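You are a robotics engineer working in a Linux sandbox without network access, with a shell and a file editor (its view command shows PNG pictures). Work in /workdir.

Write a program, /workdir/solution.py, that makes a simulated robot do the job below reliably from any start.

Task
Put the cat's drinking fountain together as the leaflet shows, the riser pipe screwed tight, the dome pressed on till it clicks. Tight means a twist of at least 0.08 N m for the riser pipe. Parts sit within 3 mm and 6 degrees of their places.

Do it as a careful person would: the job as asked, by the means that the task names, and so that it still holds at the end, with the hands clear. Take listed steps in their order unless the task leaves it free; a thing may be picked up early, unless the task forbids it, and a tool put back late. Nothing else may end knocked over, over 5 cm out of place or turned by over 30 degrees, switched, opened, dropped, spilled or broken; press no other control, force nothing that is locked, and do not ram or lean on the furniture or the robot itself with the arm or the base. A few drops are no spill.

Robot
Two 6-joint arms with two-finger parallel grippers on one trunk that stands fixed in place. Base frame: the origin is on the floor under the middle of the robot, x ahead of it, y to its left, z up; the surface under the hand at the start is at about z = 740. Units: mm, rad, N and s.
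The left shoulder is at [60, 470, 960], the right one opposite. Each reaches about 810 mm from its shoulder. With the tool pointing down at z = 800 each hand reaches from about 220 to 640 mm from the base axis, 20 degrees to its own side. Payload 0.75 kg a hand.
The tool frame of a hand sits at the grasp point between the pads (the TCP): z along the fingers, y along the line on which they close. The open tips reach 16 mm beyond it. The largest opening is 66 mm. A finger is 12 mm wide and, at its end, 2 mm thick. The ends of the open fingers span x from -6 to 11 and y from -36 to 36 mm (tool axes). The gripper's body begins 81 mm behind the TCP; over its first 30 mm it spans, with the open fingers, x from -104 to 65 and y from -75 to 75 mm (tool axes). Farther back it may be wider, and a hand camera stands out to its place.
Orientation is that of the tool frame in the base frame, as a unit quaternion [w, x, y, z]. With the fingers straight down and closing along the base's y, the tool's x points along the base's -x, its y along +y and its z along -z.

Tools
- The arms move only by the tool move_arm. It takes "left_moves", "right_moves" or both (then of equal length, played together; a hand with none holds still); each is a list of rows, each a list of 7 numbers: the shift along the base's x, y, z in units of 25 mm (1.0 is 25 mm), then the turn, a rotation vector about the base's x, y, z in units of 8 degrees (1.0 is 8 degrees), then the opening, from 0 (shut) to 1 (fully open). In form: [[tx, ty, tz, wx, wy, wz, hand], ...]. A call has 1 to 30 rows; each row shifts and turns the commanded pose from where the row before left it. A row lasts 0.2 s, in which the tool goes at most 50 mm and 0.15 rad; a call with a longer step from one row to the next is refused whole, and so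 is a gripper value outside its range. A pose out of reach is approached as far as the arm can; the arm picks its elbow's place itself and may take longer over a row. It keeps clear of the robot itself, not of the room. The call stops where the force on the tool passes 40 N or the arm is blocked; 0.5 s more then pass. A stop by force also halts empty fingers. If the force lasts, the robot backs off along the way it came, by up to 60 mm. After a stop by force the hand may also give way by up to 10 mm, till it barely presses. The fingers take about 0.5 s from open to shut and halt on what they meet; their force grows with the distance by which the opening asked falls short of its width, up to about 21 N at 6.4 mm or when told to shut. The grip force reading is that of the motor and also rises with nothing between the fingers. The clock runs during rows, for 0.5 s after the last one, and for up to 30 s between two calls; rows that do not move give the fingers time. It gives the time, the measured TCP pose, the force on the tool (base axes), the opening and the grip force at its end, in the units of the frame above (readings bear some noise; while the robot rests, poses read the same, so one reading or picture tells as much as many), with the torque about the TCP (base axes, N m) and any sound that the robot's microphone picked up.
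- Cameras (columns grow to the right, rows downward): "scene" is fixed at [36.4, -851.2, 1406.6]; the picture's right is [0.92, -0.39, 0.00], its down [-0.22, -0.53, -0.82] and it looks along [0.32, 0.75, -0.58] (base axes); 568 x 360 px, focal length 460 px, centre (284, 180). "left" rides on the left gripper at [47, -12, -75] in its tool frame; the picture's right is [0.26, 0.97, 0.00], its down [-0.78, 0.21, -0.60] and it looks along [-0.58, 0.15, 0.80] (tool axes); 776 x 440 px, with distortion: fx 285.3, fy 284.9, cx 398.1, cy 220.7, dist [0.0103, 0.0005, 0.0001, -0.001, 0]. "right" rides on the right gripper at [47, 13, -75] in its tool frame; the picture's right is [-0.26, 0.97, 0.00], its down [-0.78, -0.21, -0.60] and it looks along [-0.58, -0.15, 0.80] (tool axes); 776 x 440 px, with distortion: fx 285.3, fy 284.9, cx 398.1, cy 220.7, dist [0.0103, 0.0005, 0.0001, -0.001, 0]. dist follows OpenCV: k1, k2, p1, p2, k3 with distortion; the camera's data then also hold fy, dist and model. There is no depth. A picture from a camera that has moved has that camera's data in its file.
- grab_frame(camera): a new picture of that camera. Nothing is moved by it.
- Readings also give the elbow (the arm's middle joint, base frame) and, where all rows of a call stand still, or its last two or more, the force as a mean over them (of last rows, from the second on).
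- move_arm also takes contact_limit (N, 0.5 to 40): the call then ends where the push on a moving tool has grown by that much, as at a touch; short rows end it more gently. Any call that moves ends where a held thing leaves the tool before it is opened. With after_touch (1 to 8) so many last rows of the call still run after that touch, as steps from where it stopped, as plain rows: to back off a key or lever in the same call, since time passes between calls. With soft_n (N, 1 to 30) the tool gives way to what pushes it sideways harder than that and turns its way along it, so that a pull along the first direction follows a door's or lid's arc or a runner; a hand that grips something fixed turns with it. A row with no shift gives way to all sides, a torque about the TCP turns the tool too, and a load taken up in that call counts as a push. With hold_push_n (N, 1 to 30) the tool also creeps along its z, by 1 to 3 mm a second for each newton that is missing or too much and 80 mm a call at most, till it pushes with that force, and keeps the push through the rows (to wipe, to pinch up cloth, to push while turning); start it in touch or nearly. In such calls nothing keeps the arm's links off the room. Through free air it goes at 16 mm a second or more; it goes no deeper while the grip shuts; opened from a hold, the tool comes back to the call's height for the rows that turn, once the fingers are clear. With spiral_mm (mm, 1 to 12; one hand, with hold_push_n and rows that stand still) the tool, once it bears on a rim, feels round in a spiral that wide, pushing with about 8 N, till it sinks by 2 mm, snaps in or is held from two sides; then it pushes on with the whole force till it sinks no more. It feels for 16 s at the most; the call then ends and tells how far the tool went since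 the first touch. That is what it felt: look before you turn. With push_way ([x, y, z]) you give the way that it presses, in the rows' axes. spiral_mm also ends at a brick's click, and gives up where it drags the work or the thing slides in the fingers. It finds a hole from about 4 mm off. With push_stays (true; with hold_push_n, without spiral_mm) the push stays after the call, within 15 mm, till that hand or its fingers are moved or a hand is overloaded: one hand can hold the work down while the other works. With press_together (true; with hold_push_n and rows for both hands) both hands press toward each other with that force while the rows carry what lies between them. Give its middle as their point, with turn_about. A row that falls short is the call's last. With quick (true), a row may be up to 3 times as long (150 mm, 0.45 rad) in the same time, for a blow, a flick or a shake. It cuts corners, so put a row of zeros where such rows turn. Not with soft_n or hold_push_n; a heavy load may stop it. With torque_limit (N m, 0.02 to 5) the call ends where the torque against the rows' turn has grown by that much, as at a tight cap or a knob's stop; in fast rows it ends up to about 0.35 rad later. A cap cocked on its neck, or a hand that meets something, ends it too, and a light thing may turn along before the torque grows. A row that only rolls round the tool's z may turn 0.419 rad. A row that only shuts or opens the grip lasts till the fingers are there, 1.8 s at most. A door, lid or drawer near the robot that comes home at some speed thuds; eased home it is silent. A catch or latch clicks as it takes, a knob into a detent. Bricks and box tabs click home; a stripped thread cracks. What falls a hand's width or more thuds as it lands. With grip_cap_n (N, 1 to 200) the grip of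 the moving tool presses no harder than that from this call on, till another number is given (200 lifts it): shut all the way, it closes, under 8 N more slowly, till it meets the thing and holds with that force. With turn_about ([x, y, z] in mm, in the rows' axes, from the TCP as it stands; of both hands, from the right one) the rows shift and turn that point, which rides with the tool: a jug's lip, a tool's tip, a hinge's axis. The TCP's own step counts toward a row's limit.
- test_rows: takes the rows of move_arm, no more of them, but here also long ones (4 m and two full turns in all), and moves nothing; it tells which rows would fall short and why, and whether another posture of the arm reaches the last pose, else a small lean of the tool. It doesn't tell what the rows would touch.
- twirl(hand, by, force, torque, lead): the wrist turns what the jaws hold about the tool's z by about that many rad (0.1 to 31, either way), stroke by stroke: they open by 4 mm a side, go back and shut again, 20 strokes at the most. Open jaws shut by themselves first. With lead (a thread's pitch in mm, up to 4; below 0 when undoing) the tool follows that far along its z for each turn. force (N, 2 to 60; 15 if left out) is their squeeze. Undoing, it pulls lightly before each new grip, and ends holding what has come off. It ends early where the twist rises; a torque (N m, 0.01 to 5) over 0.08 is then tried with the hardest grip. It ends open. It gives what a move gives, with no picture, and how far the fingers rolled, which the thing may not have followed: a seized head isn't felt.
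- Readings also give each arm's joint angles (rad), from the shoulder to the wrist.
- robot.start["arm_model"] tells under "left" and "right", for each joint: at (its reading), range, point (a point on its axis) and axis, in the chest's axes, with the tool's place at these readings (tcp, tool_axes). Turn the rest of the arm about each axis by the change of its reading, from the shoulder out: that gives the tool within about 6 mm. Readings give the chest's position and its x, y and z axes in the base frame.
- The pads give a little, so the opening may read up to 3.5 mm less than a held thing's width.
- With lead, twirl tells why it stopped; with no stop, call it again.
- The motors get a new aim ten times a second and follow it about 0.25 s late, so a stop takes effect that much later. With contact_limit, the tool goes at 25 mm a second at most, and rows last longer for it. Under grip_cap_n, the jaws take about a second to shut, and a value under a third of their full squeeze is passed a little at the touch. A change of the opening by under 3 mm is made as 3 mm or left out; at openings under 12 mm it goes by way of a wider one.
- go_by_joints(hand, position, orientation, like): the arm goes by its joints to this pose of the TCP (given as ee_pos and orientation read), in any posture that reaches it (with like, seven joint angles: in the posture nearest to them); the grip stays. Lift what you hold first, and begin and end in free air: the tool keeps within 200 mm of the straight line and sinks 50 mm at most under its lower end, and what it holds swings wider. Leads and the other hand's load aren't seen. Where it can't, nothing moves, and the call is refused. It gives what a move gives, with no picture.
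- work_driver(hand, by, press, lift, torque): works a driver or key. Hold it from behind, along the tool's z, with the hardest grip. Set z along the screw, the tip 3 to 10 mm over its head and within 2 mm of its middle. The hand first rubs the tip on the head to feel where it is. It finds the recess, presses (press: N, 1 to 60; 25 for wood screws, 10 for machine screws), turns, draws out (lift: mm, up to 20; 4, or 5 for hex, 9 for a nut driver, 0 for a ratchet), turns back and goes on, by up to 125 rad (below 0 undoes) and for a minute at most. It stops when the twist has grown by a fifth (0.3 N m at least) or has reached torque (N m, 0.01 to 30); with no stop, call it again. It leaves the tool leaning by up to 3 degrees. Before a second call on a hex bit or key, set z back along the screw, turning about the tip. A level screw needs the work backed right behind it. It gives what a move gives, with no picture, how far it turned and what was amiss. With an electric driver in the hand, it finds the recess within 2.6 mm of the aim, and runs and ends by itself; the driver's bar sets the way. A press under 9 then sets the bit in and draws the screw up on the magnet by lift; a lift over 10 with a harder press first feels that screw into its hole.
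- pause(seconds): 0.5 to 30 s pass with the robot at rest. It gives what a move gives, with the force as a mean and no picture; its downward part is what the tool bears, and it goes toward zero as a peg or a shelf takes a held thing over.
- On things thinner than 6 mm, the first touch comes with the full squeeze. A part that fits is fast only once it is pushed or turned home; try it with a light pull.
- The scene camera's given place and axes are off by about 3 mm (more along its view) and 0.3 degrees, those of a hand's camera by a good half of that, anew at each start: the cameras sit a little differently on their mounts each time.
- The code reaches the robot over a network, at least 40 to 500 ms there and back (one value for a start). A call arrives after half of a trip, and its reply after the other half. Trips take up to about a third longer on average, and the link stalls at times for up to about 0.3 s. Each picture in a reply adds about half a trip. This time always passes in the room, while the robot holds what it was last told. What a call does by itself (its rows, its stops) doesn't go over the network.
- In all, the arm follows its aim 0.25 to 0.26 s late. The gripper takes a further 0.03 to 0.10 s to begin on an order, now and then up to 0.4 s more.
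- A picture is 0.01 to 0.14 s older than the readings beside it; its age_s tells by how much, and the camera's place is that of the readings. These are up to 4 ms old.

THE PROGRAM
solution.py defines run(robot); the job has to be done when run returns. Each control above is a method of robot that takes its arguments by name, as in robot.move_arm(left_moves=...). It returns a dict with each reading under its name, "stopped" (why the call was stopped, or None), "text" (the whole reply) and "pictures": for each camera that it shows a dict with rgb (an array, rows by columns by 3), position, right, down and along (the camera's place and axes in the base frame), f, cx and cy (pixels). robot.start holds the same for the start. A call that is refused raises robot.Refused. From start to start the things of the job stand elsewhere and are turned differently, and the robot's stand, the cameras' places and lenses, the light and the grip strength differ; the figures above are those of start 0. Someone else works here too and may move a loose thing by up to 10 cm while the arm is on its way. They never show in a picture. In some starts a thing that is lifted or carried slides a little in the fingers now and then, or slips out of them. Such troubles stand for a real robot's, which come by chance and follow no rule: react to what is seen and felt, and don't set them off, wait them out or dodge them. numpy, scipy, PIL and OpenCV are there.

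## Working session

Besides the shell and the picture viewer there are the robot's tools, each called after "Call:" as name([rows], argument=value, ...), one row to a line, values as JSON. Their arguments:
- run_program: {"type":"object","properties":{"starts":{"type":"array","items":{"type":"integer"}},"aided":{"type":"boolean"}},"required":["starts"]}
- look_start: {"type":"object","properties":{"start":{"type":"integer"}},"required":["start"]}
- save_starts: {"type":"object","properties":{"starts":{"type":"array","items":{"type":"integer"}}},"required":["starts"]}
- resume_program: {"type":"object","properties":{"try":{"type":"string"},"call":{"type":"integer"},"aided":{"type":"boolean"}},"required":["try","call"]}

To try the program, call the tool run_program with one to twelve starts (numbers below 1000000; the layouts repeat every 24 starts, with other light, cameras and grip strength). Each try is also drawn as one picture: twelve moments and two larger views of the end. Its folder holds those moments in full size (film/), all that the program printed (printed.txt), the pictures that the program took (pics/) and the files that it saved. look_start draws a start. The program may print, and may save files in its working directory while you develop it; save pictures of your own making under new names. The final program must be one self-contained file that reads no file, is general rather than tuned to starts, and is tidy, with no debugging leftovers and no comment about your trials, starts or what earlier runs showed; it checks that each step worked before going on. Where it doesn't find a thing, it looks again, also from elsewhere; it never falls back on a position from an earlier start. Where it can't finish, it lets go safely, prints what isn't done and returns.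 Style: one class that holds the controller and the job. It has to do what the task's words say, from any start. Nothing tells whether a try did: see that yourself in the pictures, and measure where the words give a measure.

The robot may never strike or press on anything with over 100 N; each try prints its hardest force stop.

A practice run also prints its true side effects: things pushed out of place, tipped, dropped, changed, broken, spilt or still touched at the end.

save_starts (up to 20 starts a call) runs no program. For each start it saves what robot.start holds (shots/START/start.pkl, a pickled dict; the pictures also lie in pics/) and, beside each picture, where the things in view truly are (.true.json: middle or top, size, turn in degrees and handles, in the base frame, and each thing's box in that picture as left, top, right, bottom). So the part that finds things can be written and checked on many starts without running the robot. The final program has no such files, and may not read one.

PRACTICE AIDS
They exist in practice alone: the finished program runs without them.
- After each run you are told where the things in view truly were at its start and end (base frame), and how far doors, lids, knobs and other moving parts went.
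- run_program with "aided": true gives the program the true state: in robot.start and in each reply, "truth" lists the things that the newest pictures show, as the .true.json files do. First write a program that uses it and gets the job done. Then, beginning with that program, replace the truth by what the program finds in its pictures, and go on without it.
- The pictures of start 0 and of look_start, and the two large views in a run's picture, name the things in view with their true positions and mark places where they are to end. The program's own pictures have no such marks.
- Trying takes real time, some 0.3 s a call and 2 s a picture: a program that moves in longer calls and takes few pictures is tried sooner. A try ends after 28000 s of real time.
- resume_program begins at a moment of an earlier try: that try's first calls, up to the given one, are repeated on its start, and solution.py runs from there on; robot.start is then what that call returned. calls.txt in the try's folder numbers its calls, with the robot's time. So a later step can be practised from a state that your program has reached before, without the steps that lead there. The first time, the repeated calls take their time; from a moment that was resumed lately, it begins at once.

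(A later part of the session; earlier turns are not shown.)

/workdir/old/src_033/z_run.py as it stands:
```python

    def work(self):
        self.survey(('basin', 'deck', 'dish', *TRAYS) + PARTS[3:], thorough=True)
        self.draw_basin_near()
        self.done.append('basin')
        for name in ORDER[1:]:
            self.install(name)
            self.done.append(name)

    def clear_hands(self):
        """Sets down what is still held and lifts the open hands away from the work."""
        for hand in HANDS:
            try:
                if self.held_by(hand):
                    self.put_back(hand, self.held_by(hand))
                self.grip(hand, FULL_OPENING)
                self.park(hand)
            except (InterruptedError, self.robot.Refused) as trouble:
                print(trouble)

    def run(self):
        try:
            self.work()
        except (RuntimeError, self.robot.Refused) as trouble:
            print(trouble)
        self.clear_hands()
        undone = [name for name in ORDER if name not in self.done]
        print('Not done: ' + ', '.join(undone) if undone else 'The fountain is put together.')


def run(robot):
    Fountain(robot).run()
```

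```bash
cd /workdir && cat src/p_job.py src/q_parts.py src/z_run.py
```

```text
    # ----------------------------------------------------------------------------------------- finding

    def search(self, view, wanted):
        arm = self.arms[view.hand]
        if arm.gap > 60 and not arm.calibrated:
            arm.calibrated = self.calibrate_camera(view)
        self.observe(view)
        for name in wanted:
            if not self.known(name):
                self.detect(view, name)

    def survey(self, wanted, thorough=False):
        """Looks over the table, from more and more places, till the wanted things are found."""
        first = [(300, 270, 1000, .26, -.25, FULL_OPENING), (370, 270, 1000, .26, 0, 0), (490, 270, 990, .26, 0, 0),
                 (380, 90, 980, .6, -.15, FULL_OPENING)]
        more = [(240, 270, 1000, .26, 0, 0), (530, 270, 1000, .26, .17, 0), (330, 430, 980, 0, -.25, FULL_OPENING),
                (450, 400, 930, 0, -.1, FULL_OPENING), (430, 180, 930, .4, -.1, FULL_OPENING), (260, 60, 960, 1, -.2, FULL_OPENING)]
        for places in (first, more):
            for hand in HANDS:
                for x, y, z, yaw, lean, opening in places:
                    if all(self.known(name) or name in TRAYS for name in wanted) and not (thorough and places is first):
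                        return True
                    self.arms[hand].opening = opening
                    self.travel(hand, within_reach(hand, pointing_down((x, y * SIDE[hand], z), -yaw * SIDE[hand], lean)))
                    self.search(self.take_view(hand), wanted)
        return all(self.known(name) or name in TRAYS for name in wanted)

    def find(self, name):
        if not self.known(name) and not self.survey([name]):
            raise RuntimeError(f"I can't find the {name}")

    def approach(self, name, plan):
        """Brings a hand over a loose part as plan(name) says, and follows the part if it has been moved."""
        for _ in range(5):
            self.find(name)
            way = plan(name)
            hand, expected = way.hand, self.where(name)
            self.arms[hand].opening = FULL_OPENING
            self.travel(hand, raised(expected @ way.grip, 45))
            self.loosen(name, [1, 1, 0, 0, 0, .01])
            if self.sight(hand, name):
                change = difference(self.where(name), expected)
                if np.linalg.norm(change[:2]) < 12 and (abs(change[5]) < .15 or self.things[name].shape.is_round):
                    return way
            else:
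                self.travel(hand, within_reach(hand, pose((0, 0, 170)) @ expected @ way.grip))
                view = self.take_view(hand)
                self.forget(name)
                self.observe(view)
                self.detect(view, name)
        raise RuntimeError(f"I can't get a good look at the {name}")

    def take_hold(self, name, way, width, force):
        """Goes down onto a part and shuts the fingers; tells whether it is between them."""
        hand = way.hand
        self.arms[hand].opening = way.opening
        self.move(hand, raised(self.where(name) @ way.grip, 14), step=15)
        self.loosen(name, [.5, .5, 0, 0, 0, .005])
        if not (self.sight(hand, name) and self.settle(hand, self.where(name) @ way.grip)):
            return False
        self.grip(hand, 0, force)
        return -5 < self.arms[hand].gap - width < 2

    def let_go(self, hand, opening, height=45):
        self.grip(hand, opening)
        self.move(hand, within_reach(hand, raised(self.tool(hand), height), 592), step=12)

    # ------------------------------------------------------------------------------------------- basin

    def basin_clearance(self, T):
        """How far the basin at T would be from the trays, the loose parts and the robot's base."""
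        rim = transform(T, BASIN_RIM)
        gaps = [distance_to(thing.shape, self.where(name), rim) - (0 if name in TRAYS else 10)
                for name, thing in self.things.items()
                if self.known(name) and name != 'basin' and self.where(name)[2, 3] < TABLE + 3]
        return min(gaps + [rim[:, 0].min() - BASE_FRONT])

    def strain(self, T):
        """By how much the arms would be overstretched, or cramped by their base, in fitting the parts to a basin at T."""
        reaches = [np.linalg.norm(T[:3, 3] + (0, 0, 370) - shoulder(hand)) for hand in HANDS]
        filters = [hand for hand in HANDS if SIDE[hand] * self.where('deck')[1, 3] > 0]
        reaches += [min(np.linalg.norm(transform(T, (x, y, 280)) - shoulder(hand)) for y in (90, -90) for hand in filters)
                    for x in (55, -55)]
        return max(max(reaches) - 575, 290 + 15 * abs(T[0, 0]) - T[0, 3])

    def plan_drag(self, name):
        """A spot for the basin, a free way there, and the hold on its wall that gets it farthest along that way."""
        start = self.where(name)
        spots = [upright(x, y, TABLE, yaw_of(start) + turn)
                 for x, y, turn in product(range(295, 350, 10), range(-50, 61, 10), np.arange(-4, 5) * .2)]
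        spots = [(max(self.strain(T), -20) + 15 * abs(difference(T, start)[5]), T) for T in spots]
        spots = [(cost + 1.5 * max(0, 18 - self.basin_clearance(T)), T) for cost, T in sorted(spots, key=lambda s: s[0])[:250]]
        routes = []
        for cost, spot in sorted(spots, key=lambda s: s[0])[:6]:
            for share, aside in product((.6, .9), (0, 20, -20, 40, -40)):
                via = nudged(start, share * difference(spot, start) + [0, aside, 0, 0, 0, 0])
                path = between(start, via, 20) + between(via, spot, 20)
                routes.append((cost + .1 * abs(aside) + 2 * max(0, 12 - min(map(self.basin_clearance, path[1:]))), path))
        path, holds = min(routes, key=lambda r: r[0])[1], []
        pull = path[-1][:2, 3] - start[:2, 3]
        pull /= np.linalg.norm(pull) + 1e-9
        for hand, wall, along, sense, lean in product(HANDS, range(4), (0, 20, -20, 40, -40), (0, np.pi), np.arange(0, .7, .1)):
            grip = upright(0, 0, 0, wall * np.pi / 2) @ pointing_down((along, 98.7 if wall % 2 else 73.7, 54), sense, lean) @ pose(-PAD)
            if self.reaches(hand, start @ grip, .05) and self.reaches(hand, raised(start @ grip, 45), .02):
                way = list(takewhile(lambda T: self.reaches(hand, T @ grip, .03), path))
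                lever = (start @ grip)[:2, 3] - start[:2, 3]
                if way:
                    cost = (abs(lever[0] * pull[1] - lever[1] * pull[0]) + 15 * (lever @ pull < 0) + 60 * lean
                            + .5 * np.linalg.norm(way[-1][:2, 3] - path[-1][:2, 3]) + 40 * (len(way) < min(3, len(path))))
                    holds.append((cost, Record(hand=hand, grip=grip, opening=36, path=way)))
        if not holds:
            raise RuntimeError("I can't reach the basin")
        return min(holds, key=lambda h: h[0])[1]

    def drag(self, way):
        """Slides the held basin along a way, pulling as hard as its friction takes."""
        hand, path = way.hand, way.path
        held = inverse(self.where('basin')) @ self.tool(hand)
        for pull in (6., 8.):
            poses = [self.tool(hand)] + [T @ held for T in path]
            poses = poses[:1] + [T for A, B in zip(poses, poses[1:]) for T in between(A, B, 10)]
            steps = np.diff([T[:3, 3] for T in poses], axis=0) * [1, 1, 0]
            pushes = pull * steps / (np.linalg.norm(steps, axis=1)[:, None] + 1e-9)
            if not self.drive(hand, [self.joints_for(hand, T) for T in poses[1:]], free=False, push=pushes):
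                break
            path = path[-1:]
            if np.linalg.norm(difference(self.tool(hand), poses[-1])[:2]) < 7:
                break
        T = self.tool(hand) @ inverse(held)
        self.attach('basin', None, upright(*T[:2, 3], TABLE, yaw_of(T)), [10, 10, .1, .002, .002, .15])

    def draw_basin_near(self):
        """Slides the basin to where both hands can work in it from above."""
        for tolerance in (0, 5, 8, 12, 15, 15):
            if self.strain(self.where('basin')) < tolerance:
                return
            way = self.approach('basin', self.plan_drag)
            hand = way.hand
            if self.take_hold('basin', way, 2.5, 200):
                self.drag(way)
            self.let_go(hand, 30)
            self.arms[hand].opening = FULL_OPENING
            self.travel(hand, within_reach(hand, pointing_down((*self.where('basin')[:2, 3], 900), -SIDE[hand], -.2)))
            if not self.sight(hand, 'basin'):
                self.forget('basin')
                if not self.survey(['basin']):
                    break
        raise RuntimeError("I can't draw the basin near")

    # ------------------------------------------------------------------------------------------- parts

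    def plan_grip(self, name):
        """The easiest hand, hold and seat for a part that leave the fingers room at both ends."""
        thing = self.things[name]
        task, start, base = thing.task, self.where(name), self.where(thing.task.on)
        taken = [self.things[other].seat[:3, 3] for other in self.done if self.things[other].task is task]
        seats = [upright(*place, turn) for place in task.seats if not any(np.allclose(place, other) for other in taken)
                 for turn in (ROUND[::2] if thing.shape.is_round else (0, np.pi))]
        ways = []
        for hand, yaw, lean in product(HANDS, task.yaws, task.leans):
            grip = upright(0, 0, thing.higher, yaw) @ pointing_down(task.hold, 0, lean) @ pose(-PAD)
            if self.reaches(hand, start @ grip, .03) and self.reaches(hand, raised(start @ grip, 25), .01):
                q = self.joints_for(hand, start @ grip)
                for seat in seats:
                    if all(self.reaches(hand, raised(base @ seat @ grip, h), .03) for h in (0, task.gates[0].height + 20)):
                        r = self.joints_for(hand, base @ seat @ grip)
                        cost = (60 * abs(lean - task.leans[0]) + 20 * (lean < task.leans[0])
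                                + sum(3 * abs(joints[5]) + 10 * abs(joints[3]) + 10 / joints[2] for joints in (q, r)))
                        ways.append(Record(cost=cost, hand=hand, grip=grip, seat=seat))
        best = None
        for way in sorted(ways, key=lambda way: way.cost):
            if best and way.cost > best.cost:
                break
            room = self.room(start @ way.grip, task.width + 8, [name])
            way.opening = task.width + np.clip(2 * room, 8, 16)
            way.cost += 8 * max(0, 5 - min(room, self.room(base @ way.seat @ way.grip, task.width + 6, [name])))
            if not best or way.cost < best.cost:
                best = way
        if not best:
            raise RuntimeError(f"I can't reach the {name}")
        return best

    def look_ahead(self, name):
        """Sights the work with the empty hand, if the other hand saw it last or the part will hide the pipe."""
        way = self.plan_grip(name)
        if way.hand != self.witness:
            self.loosen('basin', [5, 5, 0, 0, 0, .02])
        elif name not in TRAYS.values():
            return
        self.things[name].seat, self.arms[way.hand].opening = way.seat, FULL_OPENING
        T = self.seat(name, self.things[name].task.gates[0].height + 10) @ way.grip
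        for height in (903, 940, 970):
            self.travel(way.hand, within_reach(way.hand, raised(T, height - T[2, 3])))
            if self.sight(way.hand, 'pipe' if 'pipe' in self.done else 'basin'):
                return
        raise RuntimeError(f"I can't see where the {name} goes")

    def pick(self, name):
        """Takes a part up and sees how it lies in the fingers; gives the hand, or None if that failed."""
        thing = self.things[name]
        self.find(name)
        self.look_ahead(name)
        self.witness = None
        way = self.approach(name, self.plan_grip)
        hand, thing.seat = way.hand, way.seat
        if not self.take_hold(name, way, thing.task.width, thing.task.force):
            if self.arms[hand].gap > thing.task.width:
                thing.higher = 2.5 - thing.higher
            self.let_go(hand, way.opening)
            return None
        held = inverse(self.tool(hand)) @ self.where(name)
        held[1, 3] = 0
        if name == 'pipe' and not self.known('socket'):
            self.attach('socket', None, self.where(name), np.zeros(6))
        thing.home = self.where(name) if thing.parent is None else thing.home
        self.attach(name, hand, self.tool(hand) @ held, [1, 1, 1, .015, .015, .015])
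        self.move(hand, within_reach(hand, raised(self.tool(hand), 25), 592), step=8, free=False)
        self.move(hand, within_reach(hand, raised(self.tool(hand), 30)), step=15)
        self.sight(hand, name)
        return hand

    def seat(self, name, height=0.):
        """Where a part belongs, or so far above it; what goes over the pipe follows the pipe."""
        thing = self.things[name]
        T = raised(self.where(thing.task.on) @ thing.seat, height)
        if thing.shape.bore:
            pipe = self.where('pipe')
            T[:2, 3] = transform(pipe, (0, 0, min(T[2, 3] - pipe[2, 3], 95)))[:2]
        return T

    def offset_from_seat(self, name):
        T = self.where(name)
        height = T[2, 3] - self.seat(name)[2, 3]
        return difference(T, self.seat(name, height)) + [0, 0, height, 0, 0, 0]

    def holding(self, name, height, aside=(0, 0)):
        """The tool's pose that has a held part so far above its seat."""
        return pose((*aside, 0)) @ self.seat(name, height) @ inverse(self.things[name].offset)

    def line_up(self, hand, name, height, aside):
        """Holds a part over its seat, by sight."""
        for _ in range(4):
            self.move(hand, self.holding(name, height, aside), step=6)
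            self.loosen(name, .6 * SLIP_SPREAD)
            self.sight(hand, name)
            miss = self.offset_from_seat(name)
            if np.linalg.norm(miss[:2] - aside) < 1.5 and np.linalg.norm(miss[3:]) < .015:
                break

    def tipped(self, name, gate, side, height, inset=0., share=1.):
        """The tool's pose that has a held part's corner on that side lowest, so far above its place and inward of it."""
        corner = np.r_[side * gate.corner, 0]
        turn = share * np.r_[(side * gate.tilt)[::-1] * [-1, 1], 0]
        T = self.seat(name, height) @ pose(corner - inset * np.r_[side, 0], rot(turn)) @ pose(-corner)
        return T @ inverse(self.things[name].offset)

    def tuck(self, hand, name, gate, attempt):
        """Dips one corner of a held part into a close fit, slides it up to the side and rights it."""
        def ease(side):
            T = self.tipped(name, gate, side, gate.height, gate.inset)
            return (min(self.room(T, self.arms[hand].gap, [name]), 3) + 10 * self.reaches(hand, T, .03)
                    + self.joints_for(hand, T)[2] + .03 * (seat[:2, 3] @ seat[:2, :2] @ side))

        seat = self.things[name].seat
        side = sorted(map(np.array, product((1, -1), repeat=2)), key=ease)[-1 - attempt % 2]
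        push = 1.4 * np.sign(gate.inset) * self.seat(name)[:3, :2] @ side
        low = gate.height - gate.dip
        self.settle(hand, self.tipped(name, gate, side, gate.height + 6, gate.inset))
        self.watch(hand, name)
        self.move(hand, self.tipped(name, gate, side, low, gate.inset), step=3, free=False)
        self.move(hand, self.tipped(name, gate, side, low), step=2, free=False, push=push)
        self.move(hand, self.tipped(name, gate, side, low - .5, 0, 0), step=5, free=False, push=push)

    def watch(self, hand, name):
        """Sees how a held part lies now, and where the basin stands."""
        self.loosen(name, SLIP_SPREAD)
        self.loosen('basin', [.3, .3, 0, 0, 0, .003])
        return self.sight(hand, name)

    def lower_past(self, hand, name, gate):
        """Gets a held part past a height at which it may catch."""
        for attempt, way in enumerate([(0, 0), (0, 0), (1, 0), (-1, 0), (0, 1), (0, -1)]):
            aside = gate.play * self.seat(name)[:2, :2] @ way
            if gate.inset:
                self.tuck(hand, name, gate, attempt)
            else:
                self.line_up(hand, name, gate.height + (gate.back - 1 if attempt else 5), aside)
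            self.move(hand, self.holding(name, max(gate.height - 8, -3), aside), step=3, free=False)
            self.watch(hand, name)
            if self.offset_from_seat(name)[2] < gate.past:
                return True
            self.move(hand, raised(self.tool(hand), gate.back), step=3, free=False)
        return False

    def put(self, hand, name):
        """Carries a held part over and lowers it onto its seat."""
        gates = self.things[name].task.gates
        self.travel(hand, self.holding(name, gates[0].height + 20))
        self.watch(hand, name)
        if not all(self.lower_past(hand, name, gate) for gate in gates):
            return False
        if name != 'pipe':
            self.move(hand, self.holding(name, -3), step=4, free=False)
        return True

    def twist(self, hand, pads, rolls, load=0.):
        """Rolls the hand about its pads on to these angles, bearing down; gives the mean of the twist read at each."""
        readings = []
        for roll in rolls:
            goal = raised(pads, -roll * PITCH / 6.28 - .6 * load) @ upright(0, 0, 0, roll) @ pose(-PAD)
            self.move(hand, goal, step=20, free=False, push=(0, 0, -load))
            readings.append(-self.tool(hand)[:3, 2] @ self.reply[hand + '_wrist_torque'])
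        return np.mean(readings)

    def wind_back(self, hand):
        """Brings the open fingers round the pipe with the wrist turned back; gives the pose at which the pads are to grip."""
        self.grip(hand, 40)
        for _ in range(3):
            pads = pointing_down(transform(self.where('pipe'), TASKS['pipe'].hold))
            pads = pads @ upright(0, 0, 0, -2.4 - self.joints_for(hand, pads @ pose((0, 0, -PAD[2])))[5])
            self.move(hand, pads @ upright(0, 0, 0, -.4) @ pose(-PAD))
            self.loosen('pipe', [.3, .3, 1, .01, .01, 0])
            if not self.sight(hand, 'pipe'):
                return None
            miss = transform(self.where('pipe'), TASKS['pipe'].hold) - transform(self.tool(hand), PAD)
            if (np.abs(miss) < (2, 2, 3)).all():
                break
        return pads

    def screw(self, hand):
        """Turns the pipe till two strokes have found it tight, in a grip that slips before the thread would strip."""
        pipe = self.where('pipe')
        if self.held_by(hand):
            self.twist(hand, self.holding('pipe', 3) @ pose(PAD), [1, 2], BEARING)
        self.attach('pipe', 'pump', pipe, [1, 1, 1, .02, .02, .02])
        steps, friction, force, tight = .1 * np.arange(1, 6), [], 16, 0
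        for _ in range(10):
            pads = self.wind_back(hand)
            if pads is None:
                return False
            friction.append(self.twist(hand, pads, steps[::2] - .5))
            self.grip(hand, 0, force)
            axis = transform(self.where('basin'), (0, 0, 120))[:2]
            pads[:3, 3] = *(axis + np.clip(pads[:2, 3] - axis, -1, 1)), transform(self.tool(hand), PAD)[2]
            for roll in takewhile(lambda _: self.arms[hand].gap > 13, np.arange(1, 5) * 1.15):
                if self.twist(hand, pads, [roll], BEARING) > np.mean(friction) + .07:
                    twist = self.twist(hand, pads, roll + steps, BEARING) - np.mean(friction)
                    tight += twist > TIGHT + .025
                    if twist > TIGHT:
                        force += 2
                        break
            if tight == 2:
                return True
        return False

    def press(self, hand, name):
        """Presses on the dome with the shut fingertips, harder and harder, till it clicks."""
        yaw = yaw_of(self.tool(hand)) + np.pi
        touch = pointing_down(transform(self.where(name), (0, 0, 22)), yaw) @ pose((-PAD[0], 0, -TIP))
        self.arms[hand].opening = 0
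        self.move(hand, raised(touch, 15), step=8)
        self.move(hand, raised(touch, 4), step=4)
        self.move(hand, touch, step=3, free=False)
        for force in (10, 16, 21, 26, 30, 30):
            if not self.clicked:
                self.take_readings(self.robot.move_arm(**{hand + '_moves': [[0] * 7] * 8}, hold_push_n=force))
        self.move(hand, raised(touch, 50), step=8)

    def release(self, hand, name):
        thing = self.things[name]
        self.attach(name, thing.task.on, self.where(name), [1, 1, 1, .02, .02, .02])
        self.loosen('basin', [.5, .5, 0, 0, 0, .004])
        if thing.shape.bore:
            self.loosen('pipe', [.3, .3, .1, .01, .01, 0])
        self.let_go(hand, min(thing.task.width + 7, FULL_OPENING))

    def put_back(self, hand, name):
        """Stands a held part where it was taken from."""
        thing = self.things[name]
        self.travel(hand, raised(thing.home @ inverse(thing.offset), 20))
        self.watch(hand, name)
        self.move(hand, raised(thing.home @ inverse(thing.offset), -2), step=4, free=False)
        self.attach(name, None, thing.home, [2, 2, .3, .002, .002, .03])
        self.let_go(hand, min(thing.task.width + 12, FULL_OPENING))

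    def seated(self, hand, name):
        """Whether a part that was let go is seen in its place."""
        self.arms[hand].opening = FULL_OPENING
        for rise in (25, 40):
            self.move(hand, within_reach(hand, raised(self.tool(hand), rise)))
            if self.sight(hand, name):
                thing, miss, self.witness = self.things[name], self.offset_from_seat(name), hand
                if (np.linalg.norm(miss[:2]) < 2.8 and -6 < miss[2] < 3 + 2 * (name == 'dome')
                        and np.linalg.norm(miss[3:]) < min(.1, 2 / thing.shape.radius)):
                    self.attach(name, thing.parent, raised(self.where(name), -miss[2]), [.7, .7, .2, .01, .01, .01])
                    return True
                self.loosen(name, [1, 1, 1, .02, .02, .02])
        return False

    def fit_in(self, name):
        """One go at a part, from where it lies to its place; tells whether it is fitted."""
        if name == 'pipe' and self.things[name].parent == 'pump' and np.abs(self.offset_from_seat(name)[:3]).max() < 6:
            hand = self.approach(name, self.plan_grip).hand
        else:
            hand = self.pick(name)
            if not hand:
                return False
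            self.clicked = False
            if not self.put(hand, name):
                self.put_back(hand, name)
                return False
        tight = name != 'pipe' or self.screw(hand)
        self.release(hand, name)
        if not self.seated(hand, name):
            return False
        if name == 'dome' and not self.clicked:
            self.press(hand, name)
            return self.seated(hand, name) and self.clicked
        return tight

    def install(self, name):
        for _ in range(4):
            try:
                if self.fit_in(name):
                    return
            except InterruptedError as setback:
                print(setback)
                self.forget(name)
        raise RuntimeError(f"I can't fit the {name}")


    def work(self):
        self.survey(('basin', 'deck', 'dish', *TRAYS) + PARTS[3:], thorough=True)
        self.find('basin')
        self.find('deck')
        self.draw_basin_near()
        self.done.append('basin')
        for name in ORDER[1:]:
            self.install(name)
            self.done.append(name)

    def clear_hands(self):
        """Sets down what is still held and lifts the open hands away from the work."""
        for hand in HANDS:
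            try:
                if self.held_by(hand):
                    self.put_back(hand, self.held_by(hand))
                self.grip(hand, FULL_OPENING)
                self.park(hand)
            except (InterruptedError, self.robot.Refused) as trouble:
                print(trouble)

    def run(self):
        try:
            self.work()
        except Exception as trouble:
            print(trouble)
        self.clear_hands()
        undone = [name for name in ORDER if name not in self.done]
        print('Not done: ' + ', '.join(undone) if undone else 'The fountain is put together.')


def run(robot):
    Fountain(robot).run()
```

```bash
cd /workdir && cat dev.py build.py rep.sh && python build.py && wc solution.py
```

```text
# ------------------------------------------------------------------------------------ development only
import pickle, time, traceback, os
np.set_printoptions(precision=1, suppress=True, linewidth=200)
NAMES={'fountain basin':'basin','water pump':'pump','foam block':'foam','filter deck':'deck','carbon filter':'filter','drinking dish':'dish','spacer':'spacer','cascade saucer':'saucer','riser pipe':'pipe','bubbler dome':'dome'}
def tw(t): return np.r_[t[:3], np.degrees(t[3:])]
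def overlay(f, view, sc=1):
    im=cv2.resize(view.rgb.astype(np.uint8),None,fx=sc,fy=sc,interpolation=cv2.INTER_CUBIC); view.pose=f.camera(view.hand)
    for n in f.things:
        if not f.known(n): continue
        s,T=f.things[n].shape,f.where(n)
        P,_,m,w,_=find_edges(view,s,T,f.screens([n]),2.5); uv=project(view,transform(inverse(view.pose)@T,P))
        for u,mm,ww in zip(uv,m,w): cv2.circle(im,tuple(np.round(((u+.5)*sc-.5)*8).astype(int)),7,(0,255,0) if ww>.2 and np.linalg.norm(u-mm)<1.2 else (255,0,0),-1,cv2.LINE_AA,3)
    return im
class Tap:
    def __init__(s, robot, n=0): s.r=robot; s.start=robot.start; s.n=n; s.log=[]; s.Refused=robot.Refused; s.truth=None; s.before=None
    def __getattr__(s, name):
        def call(**k):
            if s.before: s.before()
            r=getattr(s.r,name)(**k); s.n+=1
            e=dict(r); e['pictures']={c:{a:b for a,b in p.items() if a!='rgb'} for c,p in r.get('pictures',{}).items()}
            s.log.append((s.n,name,k,e))
            if name=='grab_frame' and 'truth' in r: s.truth=r['truth']
            extra=[l for l in r.get('text','').split('\n') if l and not l.startswith(('stops so far','left_','right_','left joints','right joints','chest','clock','truth'))]
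            if name!='grab_frame' and (extra or r.get('stopped')): print(f'   [{s.n}] {name}',r.get('stopped'),extra)
            return r
        return call
class Dev(Fountain):
    pending=None; last=None; quiet=False
    def flush(s):
        if s.pending:
            n,v=s.pending; s.pending=None; os.makedirs('ov',exist_ok=True); im=overlay(s,v)
            cv2.putText(im,str(n),(5,430),0,.7,(255,255,0),2); cv2.imwrite(f'ov/{n:03d}.jpg',im[...,::-1],[1,92])
    def take_view(s,hand,picture=None):
        v=super().take_view(hand,picture); s.pending=s.robot.n,v; os.makedirs('st',exist_ok=True); s.dump(f'st/{s.robot.n:03d}.pkl'); return v
    def dump(s,fn):
        d={k:v for k,v in s.__dict__.items() if k not in('robot','pending','last','reply','quiet')}
        d['things']={n:Record(**{k:v for k,v in t.__dict__.items() if k not in('shape','task')}) for n,t in s.things.items()}
        pickle.dump(d,open(fn,'wb'))
    def match(s,*a,**k): s.last=super().match(*a,**k); return s.last
    def match_things(s,view,names,starts=None,shapes=None):
        r=super().match_things(view,names,starts,shapes); r.names=list(names)
        if VERBOSE and starts is None: print('        try',[(n,c.count,round(float(c.share),2)) for n,c in zip(names,r.scores)],round(r.surprise))
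        elif VERBOSE and r.scores[0].share>.5: print('        cand',names,r.poses[0][:2,3],r.scores[0].count,round(float(r.scores[0].share),2),round(r.surprise),round(s.shown(view,names[0])[1],2))
        return r
    def absorb(s,view,r):
        if not s.quiet: print(f'   [{s.robot.n}] {view.hand} saw',' '.join(f'{n}:{c.count}/{c.share:.2f}' for n,c in zip(getattr(r,'names',['f','f']),r.scores)),'S',round(r.surprise),'cam',tw(difference(r.camera,view.pose)))
        super().absorb(view,r)
    def sight(s,hand,name):
        ok=super().sight(hand,name)
        if not ok: print(f'   [{s.robot.n}] NOT SEEN',name)
        return ok
    def drive(s,hand,path,*a,**k):
        ok=super().drive(hand,path,*a,**k); arm=s.arms[hand]
        if not s.quiet: print(f'   [{s.robot.n}] {hand} at',s.tool(hand)[:3,3],'miss',tw(difference(forward(hand,arm.q),forward(hand,path[-1]))),'gap',arm.gap,'F',s.reply[hand+'_contact_force'],'t',s.reply['clock'],'' if ok else 'STOPPED'); return ok
    def grip(s,hand,opening,*a,**k):
        super().grip(hand,opening,*a,**k); print(f'   [{s.robot.n}] {hand} grip',opening,'gap',s.arms[hand].gap,s.reply[hand+'_grip_force'])
    def offset_from_seat(s,name):
        m=super().offset_from_seat(name)
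        if not s.quiet: print(f'      {name} off seat',tw(m))
        return m
    def plan_grip(s,name):
        w=super().plan_grip(name); print('   plan',name,w.hand,'cost',round(w.cost),'lean',round(np.pi-tilt_of(w.grip),2),'seat',w.seat[:3,3],round(yaw_of(w.seat),2),'room',round(s.room(s.where(name)@w.grip,w.opening,[name]),1),round(s.room(s.where(s.things[name].task.on)@w.seat@w.grip,s.things[name].task.width+6,[name]),1)); return w
    def tuck(s,hand,name,gate,attempt): print('    tuck',name,gate.height,attempt); return super().tuck(hand,name,gate,attempt)
    def press(s,hand,name): s.checkpoint('press'); return super().press(hand,name)
    def twist(s,*a):
        q=s.quiet; s.quiet=True; t=super().twist(*a); s.quiet=q; print(f'      [{s.robot.n}] twist',np.round(a[2][-1],2),round(t,3)); return t
    def compare(s):
        for n in ORDER[:len(s.done)+1][-3:]:
            ts=[t for t in s.robot.truth or [] if NAMES.get(t['name'])==n.split()[0]]
            if s.known(n) and ts:
                T=s.where(n); t=min(ts,key=lambda t:np.hypot(*(T[:2,3]-t['centre'][:2])))
                if np.hypot(*(T[:2,3]-t['centre'][:2]))<60: print('      truth',n,t['centre'],t['foot_top_z'],t['yaw'],t['tilt'],'err',T[:3,3]-[*t['centre'][:2],t['foot_top_z'][0]],round((np.degrees(yaw_of(T))-t['yaw']+90)%180-90,1))
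    def checkpoint(s,tag):
        s.flush(); s.compare(); print(f'=== {tag} at call {s.robot.n}, t {s.reply["clock"]}')
        s.dump(f'state_{s.robot.n}.pkl')
    def draw_basin_near(s): s.checkpoint('basin'); super().draw_basin_near()
    def put(s,hand,name):
        s.checkpoint('put '+name)
        if STOP=='put '+name: raise SystemExit
        if EXP: return experiment(s,hand,name)
        return super().put(hand,name)
    def pick(s,name): return s.things[name].parent if s.things[name].parent in HANDS else super().pick(name)
    def work(s):
        try:
            if not RESUME: return super().work()
            if not s.done: s.draw_basin_near(); s.done.append('basin')
            for name in ORDER[len(s.done):]: s.install(name); s.done.append(name)
        except RuntimeError: raise
        except Exception: traceback.print_exc(file=__import__('sys').stdout); raise
    def install(s,name):
        s.checkpoint(name)
        if name==STOP: raise SystemExit
        super().install(name)
def run(robot):
    import sys; real=sys.stdout; sys.stdout=open('log.txt','w',buffering=1)
    if RESUME:
        f=Dev.__new__(Dev); f.__dict__.update(pickle.load(open(RESUME[0],'rb'))); f.robot=Tap(robot,RESUME[1]); f.reply=robot.start; f.clicked=False; f.witness=getattr(f,'witness',None)
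        if f.known('pump') and f.things['pump'].parent and not f.done: f.done=['basin']
        for n,t in f.things.items(): t.shape=SHAPES[n.split()[0]]; t.task=TASKS.get(n.split()[0]); t.higher=getattr(t,'higher',0)
    else: f=Dev(Tap(robot))
    f.robot.before=f.flush
    try: f.run()
    except SystemExit: pass
    except Exception: traceback.print_exc(file=__import__('sys').stdout)
    f.checkpoint('end')
    for a in f.arms.values(): print(a.error*np.r_[[1000]*12,1,1,1,[1000]*3,1,1,1,[1000]*3],(a.lead*1000).T.ravel())
    st=dict(robot.start); st['pictures']={c:{a:b for a,b in p.items() if a!='rgb'} for c,p in st.get('pictures',{}).items()}
    pickle.dump((st,f.robot.log),open('log.pkl','wb'))
    sys.stdout=real; print('done up to',f.done[-1:])
import glob,sys,argparse
a=argparse.ArgumentParser(); a.add_argument('-r',nargs=2); a.add_argument('-s'); a.add_argument('-e'); a.add_argument('-v',action='store_true'); a.add_argument('-f',action='store_true'); a=a.parse_args()
src=''.join(open(f).read() for f in sorted(glob.glob('/workdir/src/*.py')))
if not a.f:
    res=(sorted(glob.glob(f'/workdir/runs/{a.r[0]}*/state_{a.r[1]}.pkl'),key=len)[0],int(a.r[1])) if a.r else None
    src+=f'\nRESUME={res!r}; STOP={a.s!r}; VERBOSE={a.v}; EXP={a.e!r}\n'+open('/workdir/dev.py').read()+(open(a.e).read() if a.e else '')
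compile(src,'s','exec'); open('/workdir/solution.py','w').write(src)
# rep.sh RUN : short report of a batch
for d in /workdir/runs/$1_start*; do echo "--- $(basename $d) $(grep -E '^=== ' $d/log.txt | grep -v -E 'press' | sed -E 's/=== (.*) at call ([0-9]+).*/\1:\2/; s/put [a-z]+( [12])?/+/' | tr '\n' ' ')"; grep -E "NOT SEEN|STOPPED|slipped|can't|move_arm|Traceback|Error|Not done|put together" $d/log.txt | grep -v "heard: snap'\]" | cut -c1-170; done
 1603  9940 85655 solution.py
```

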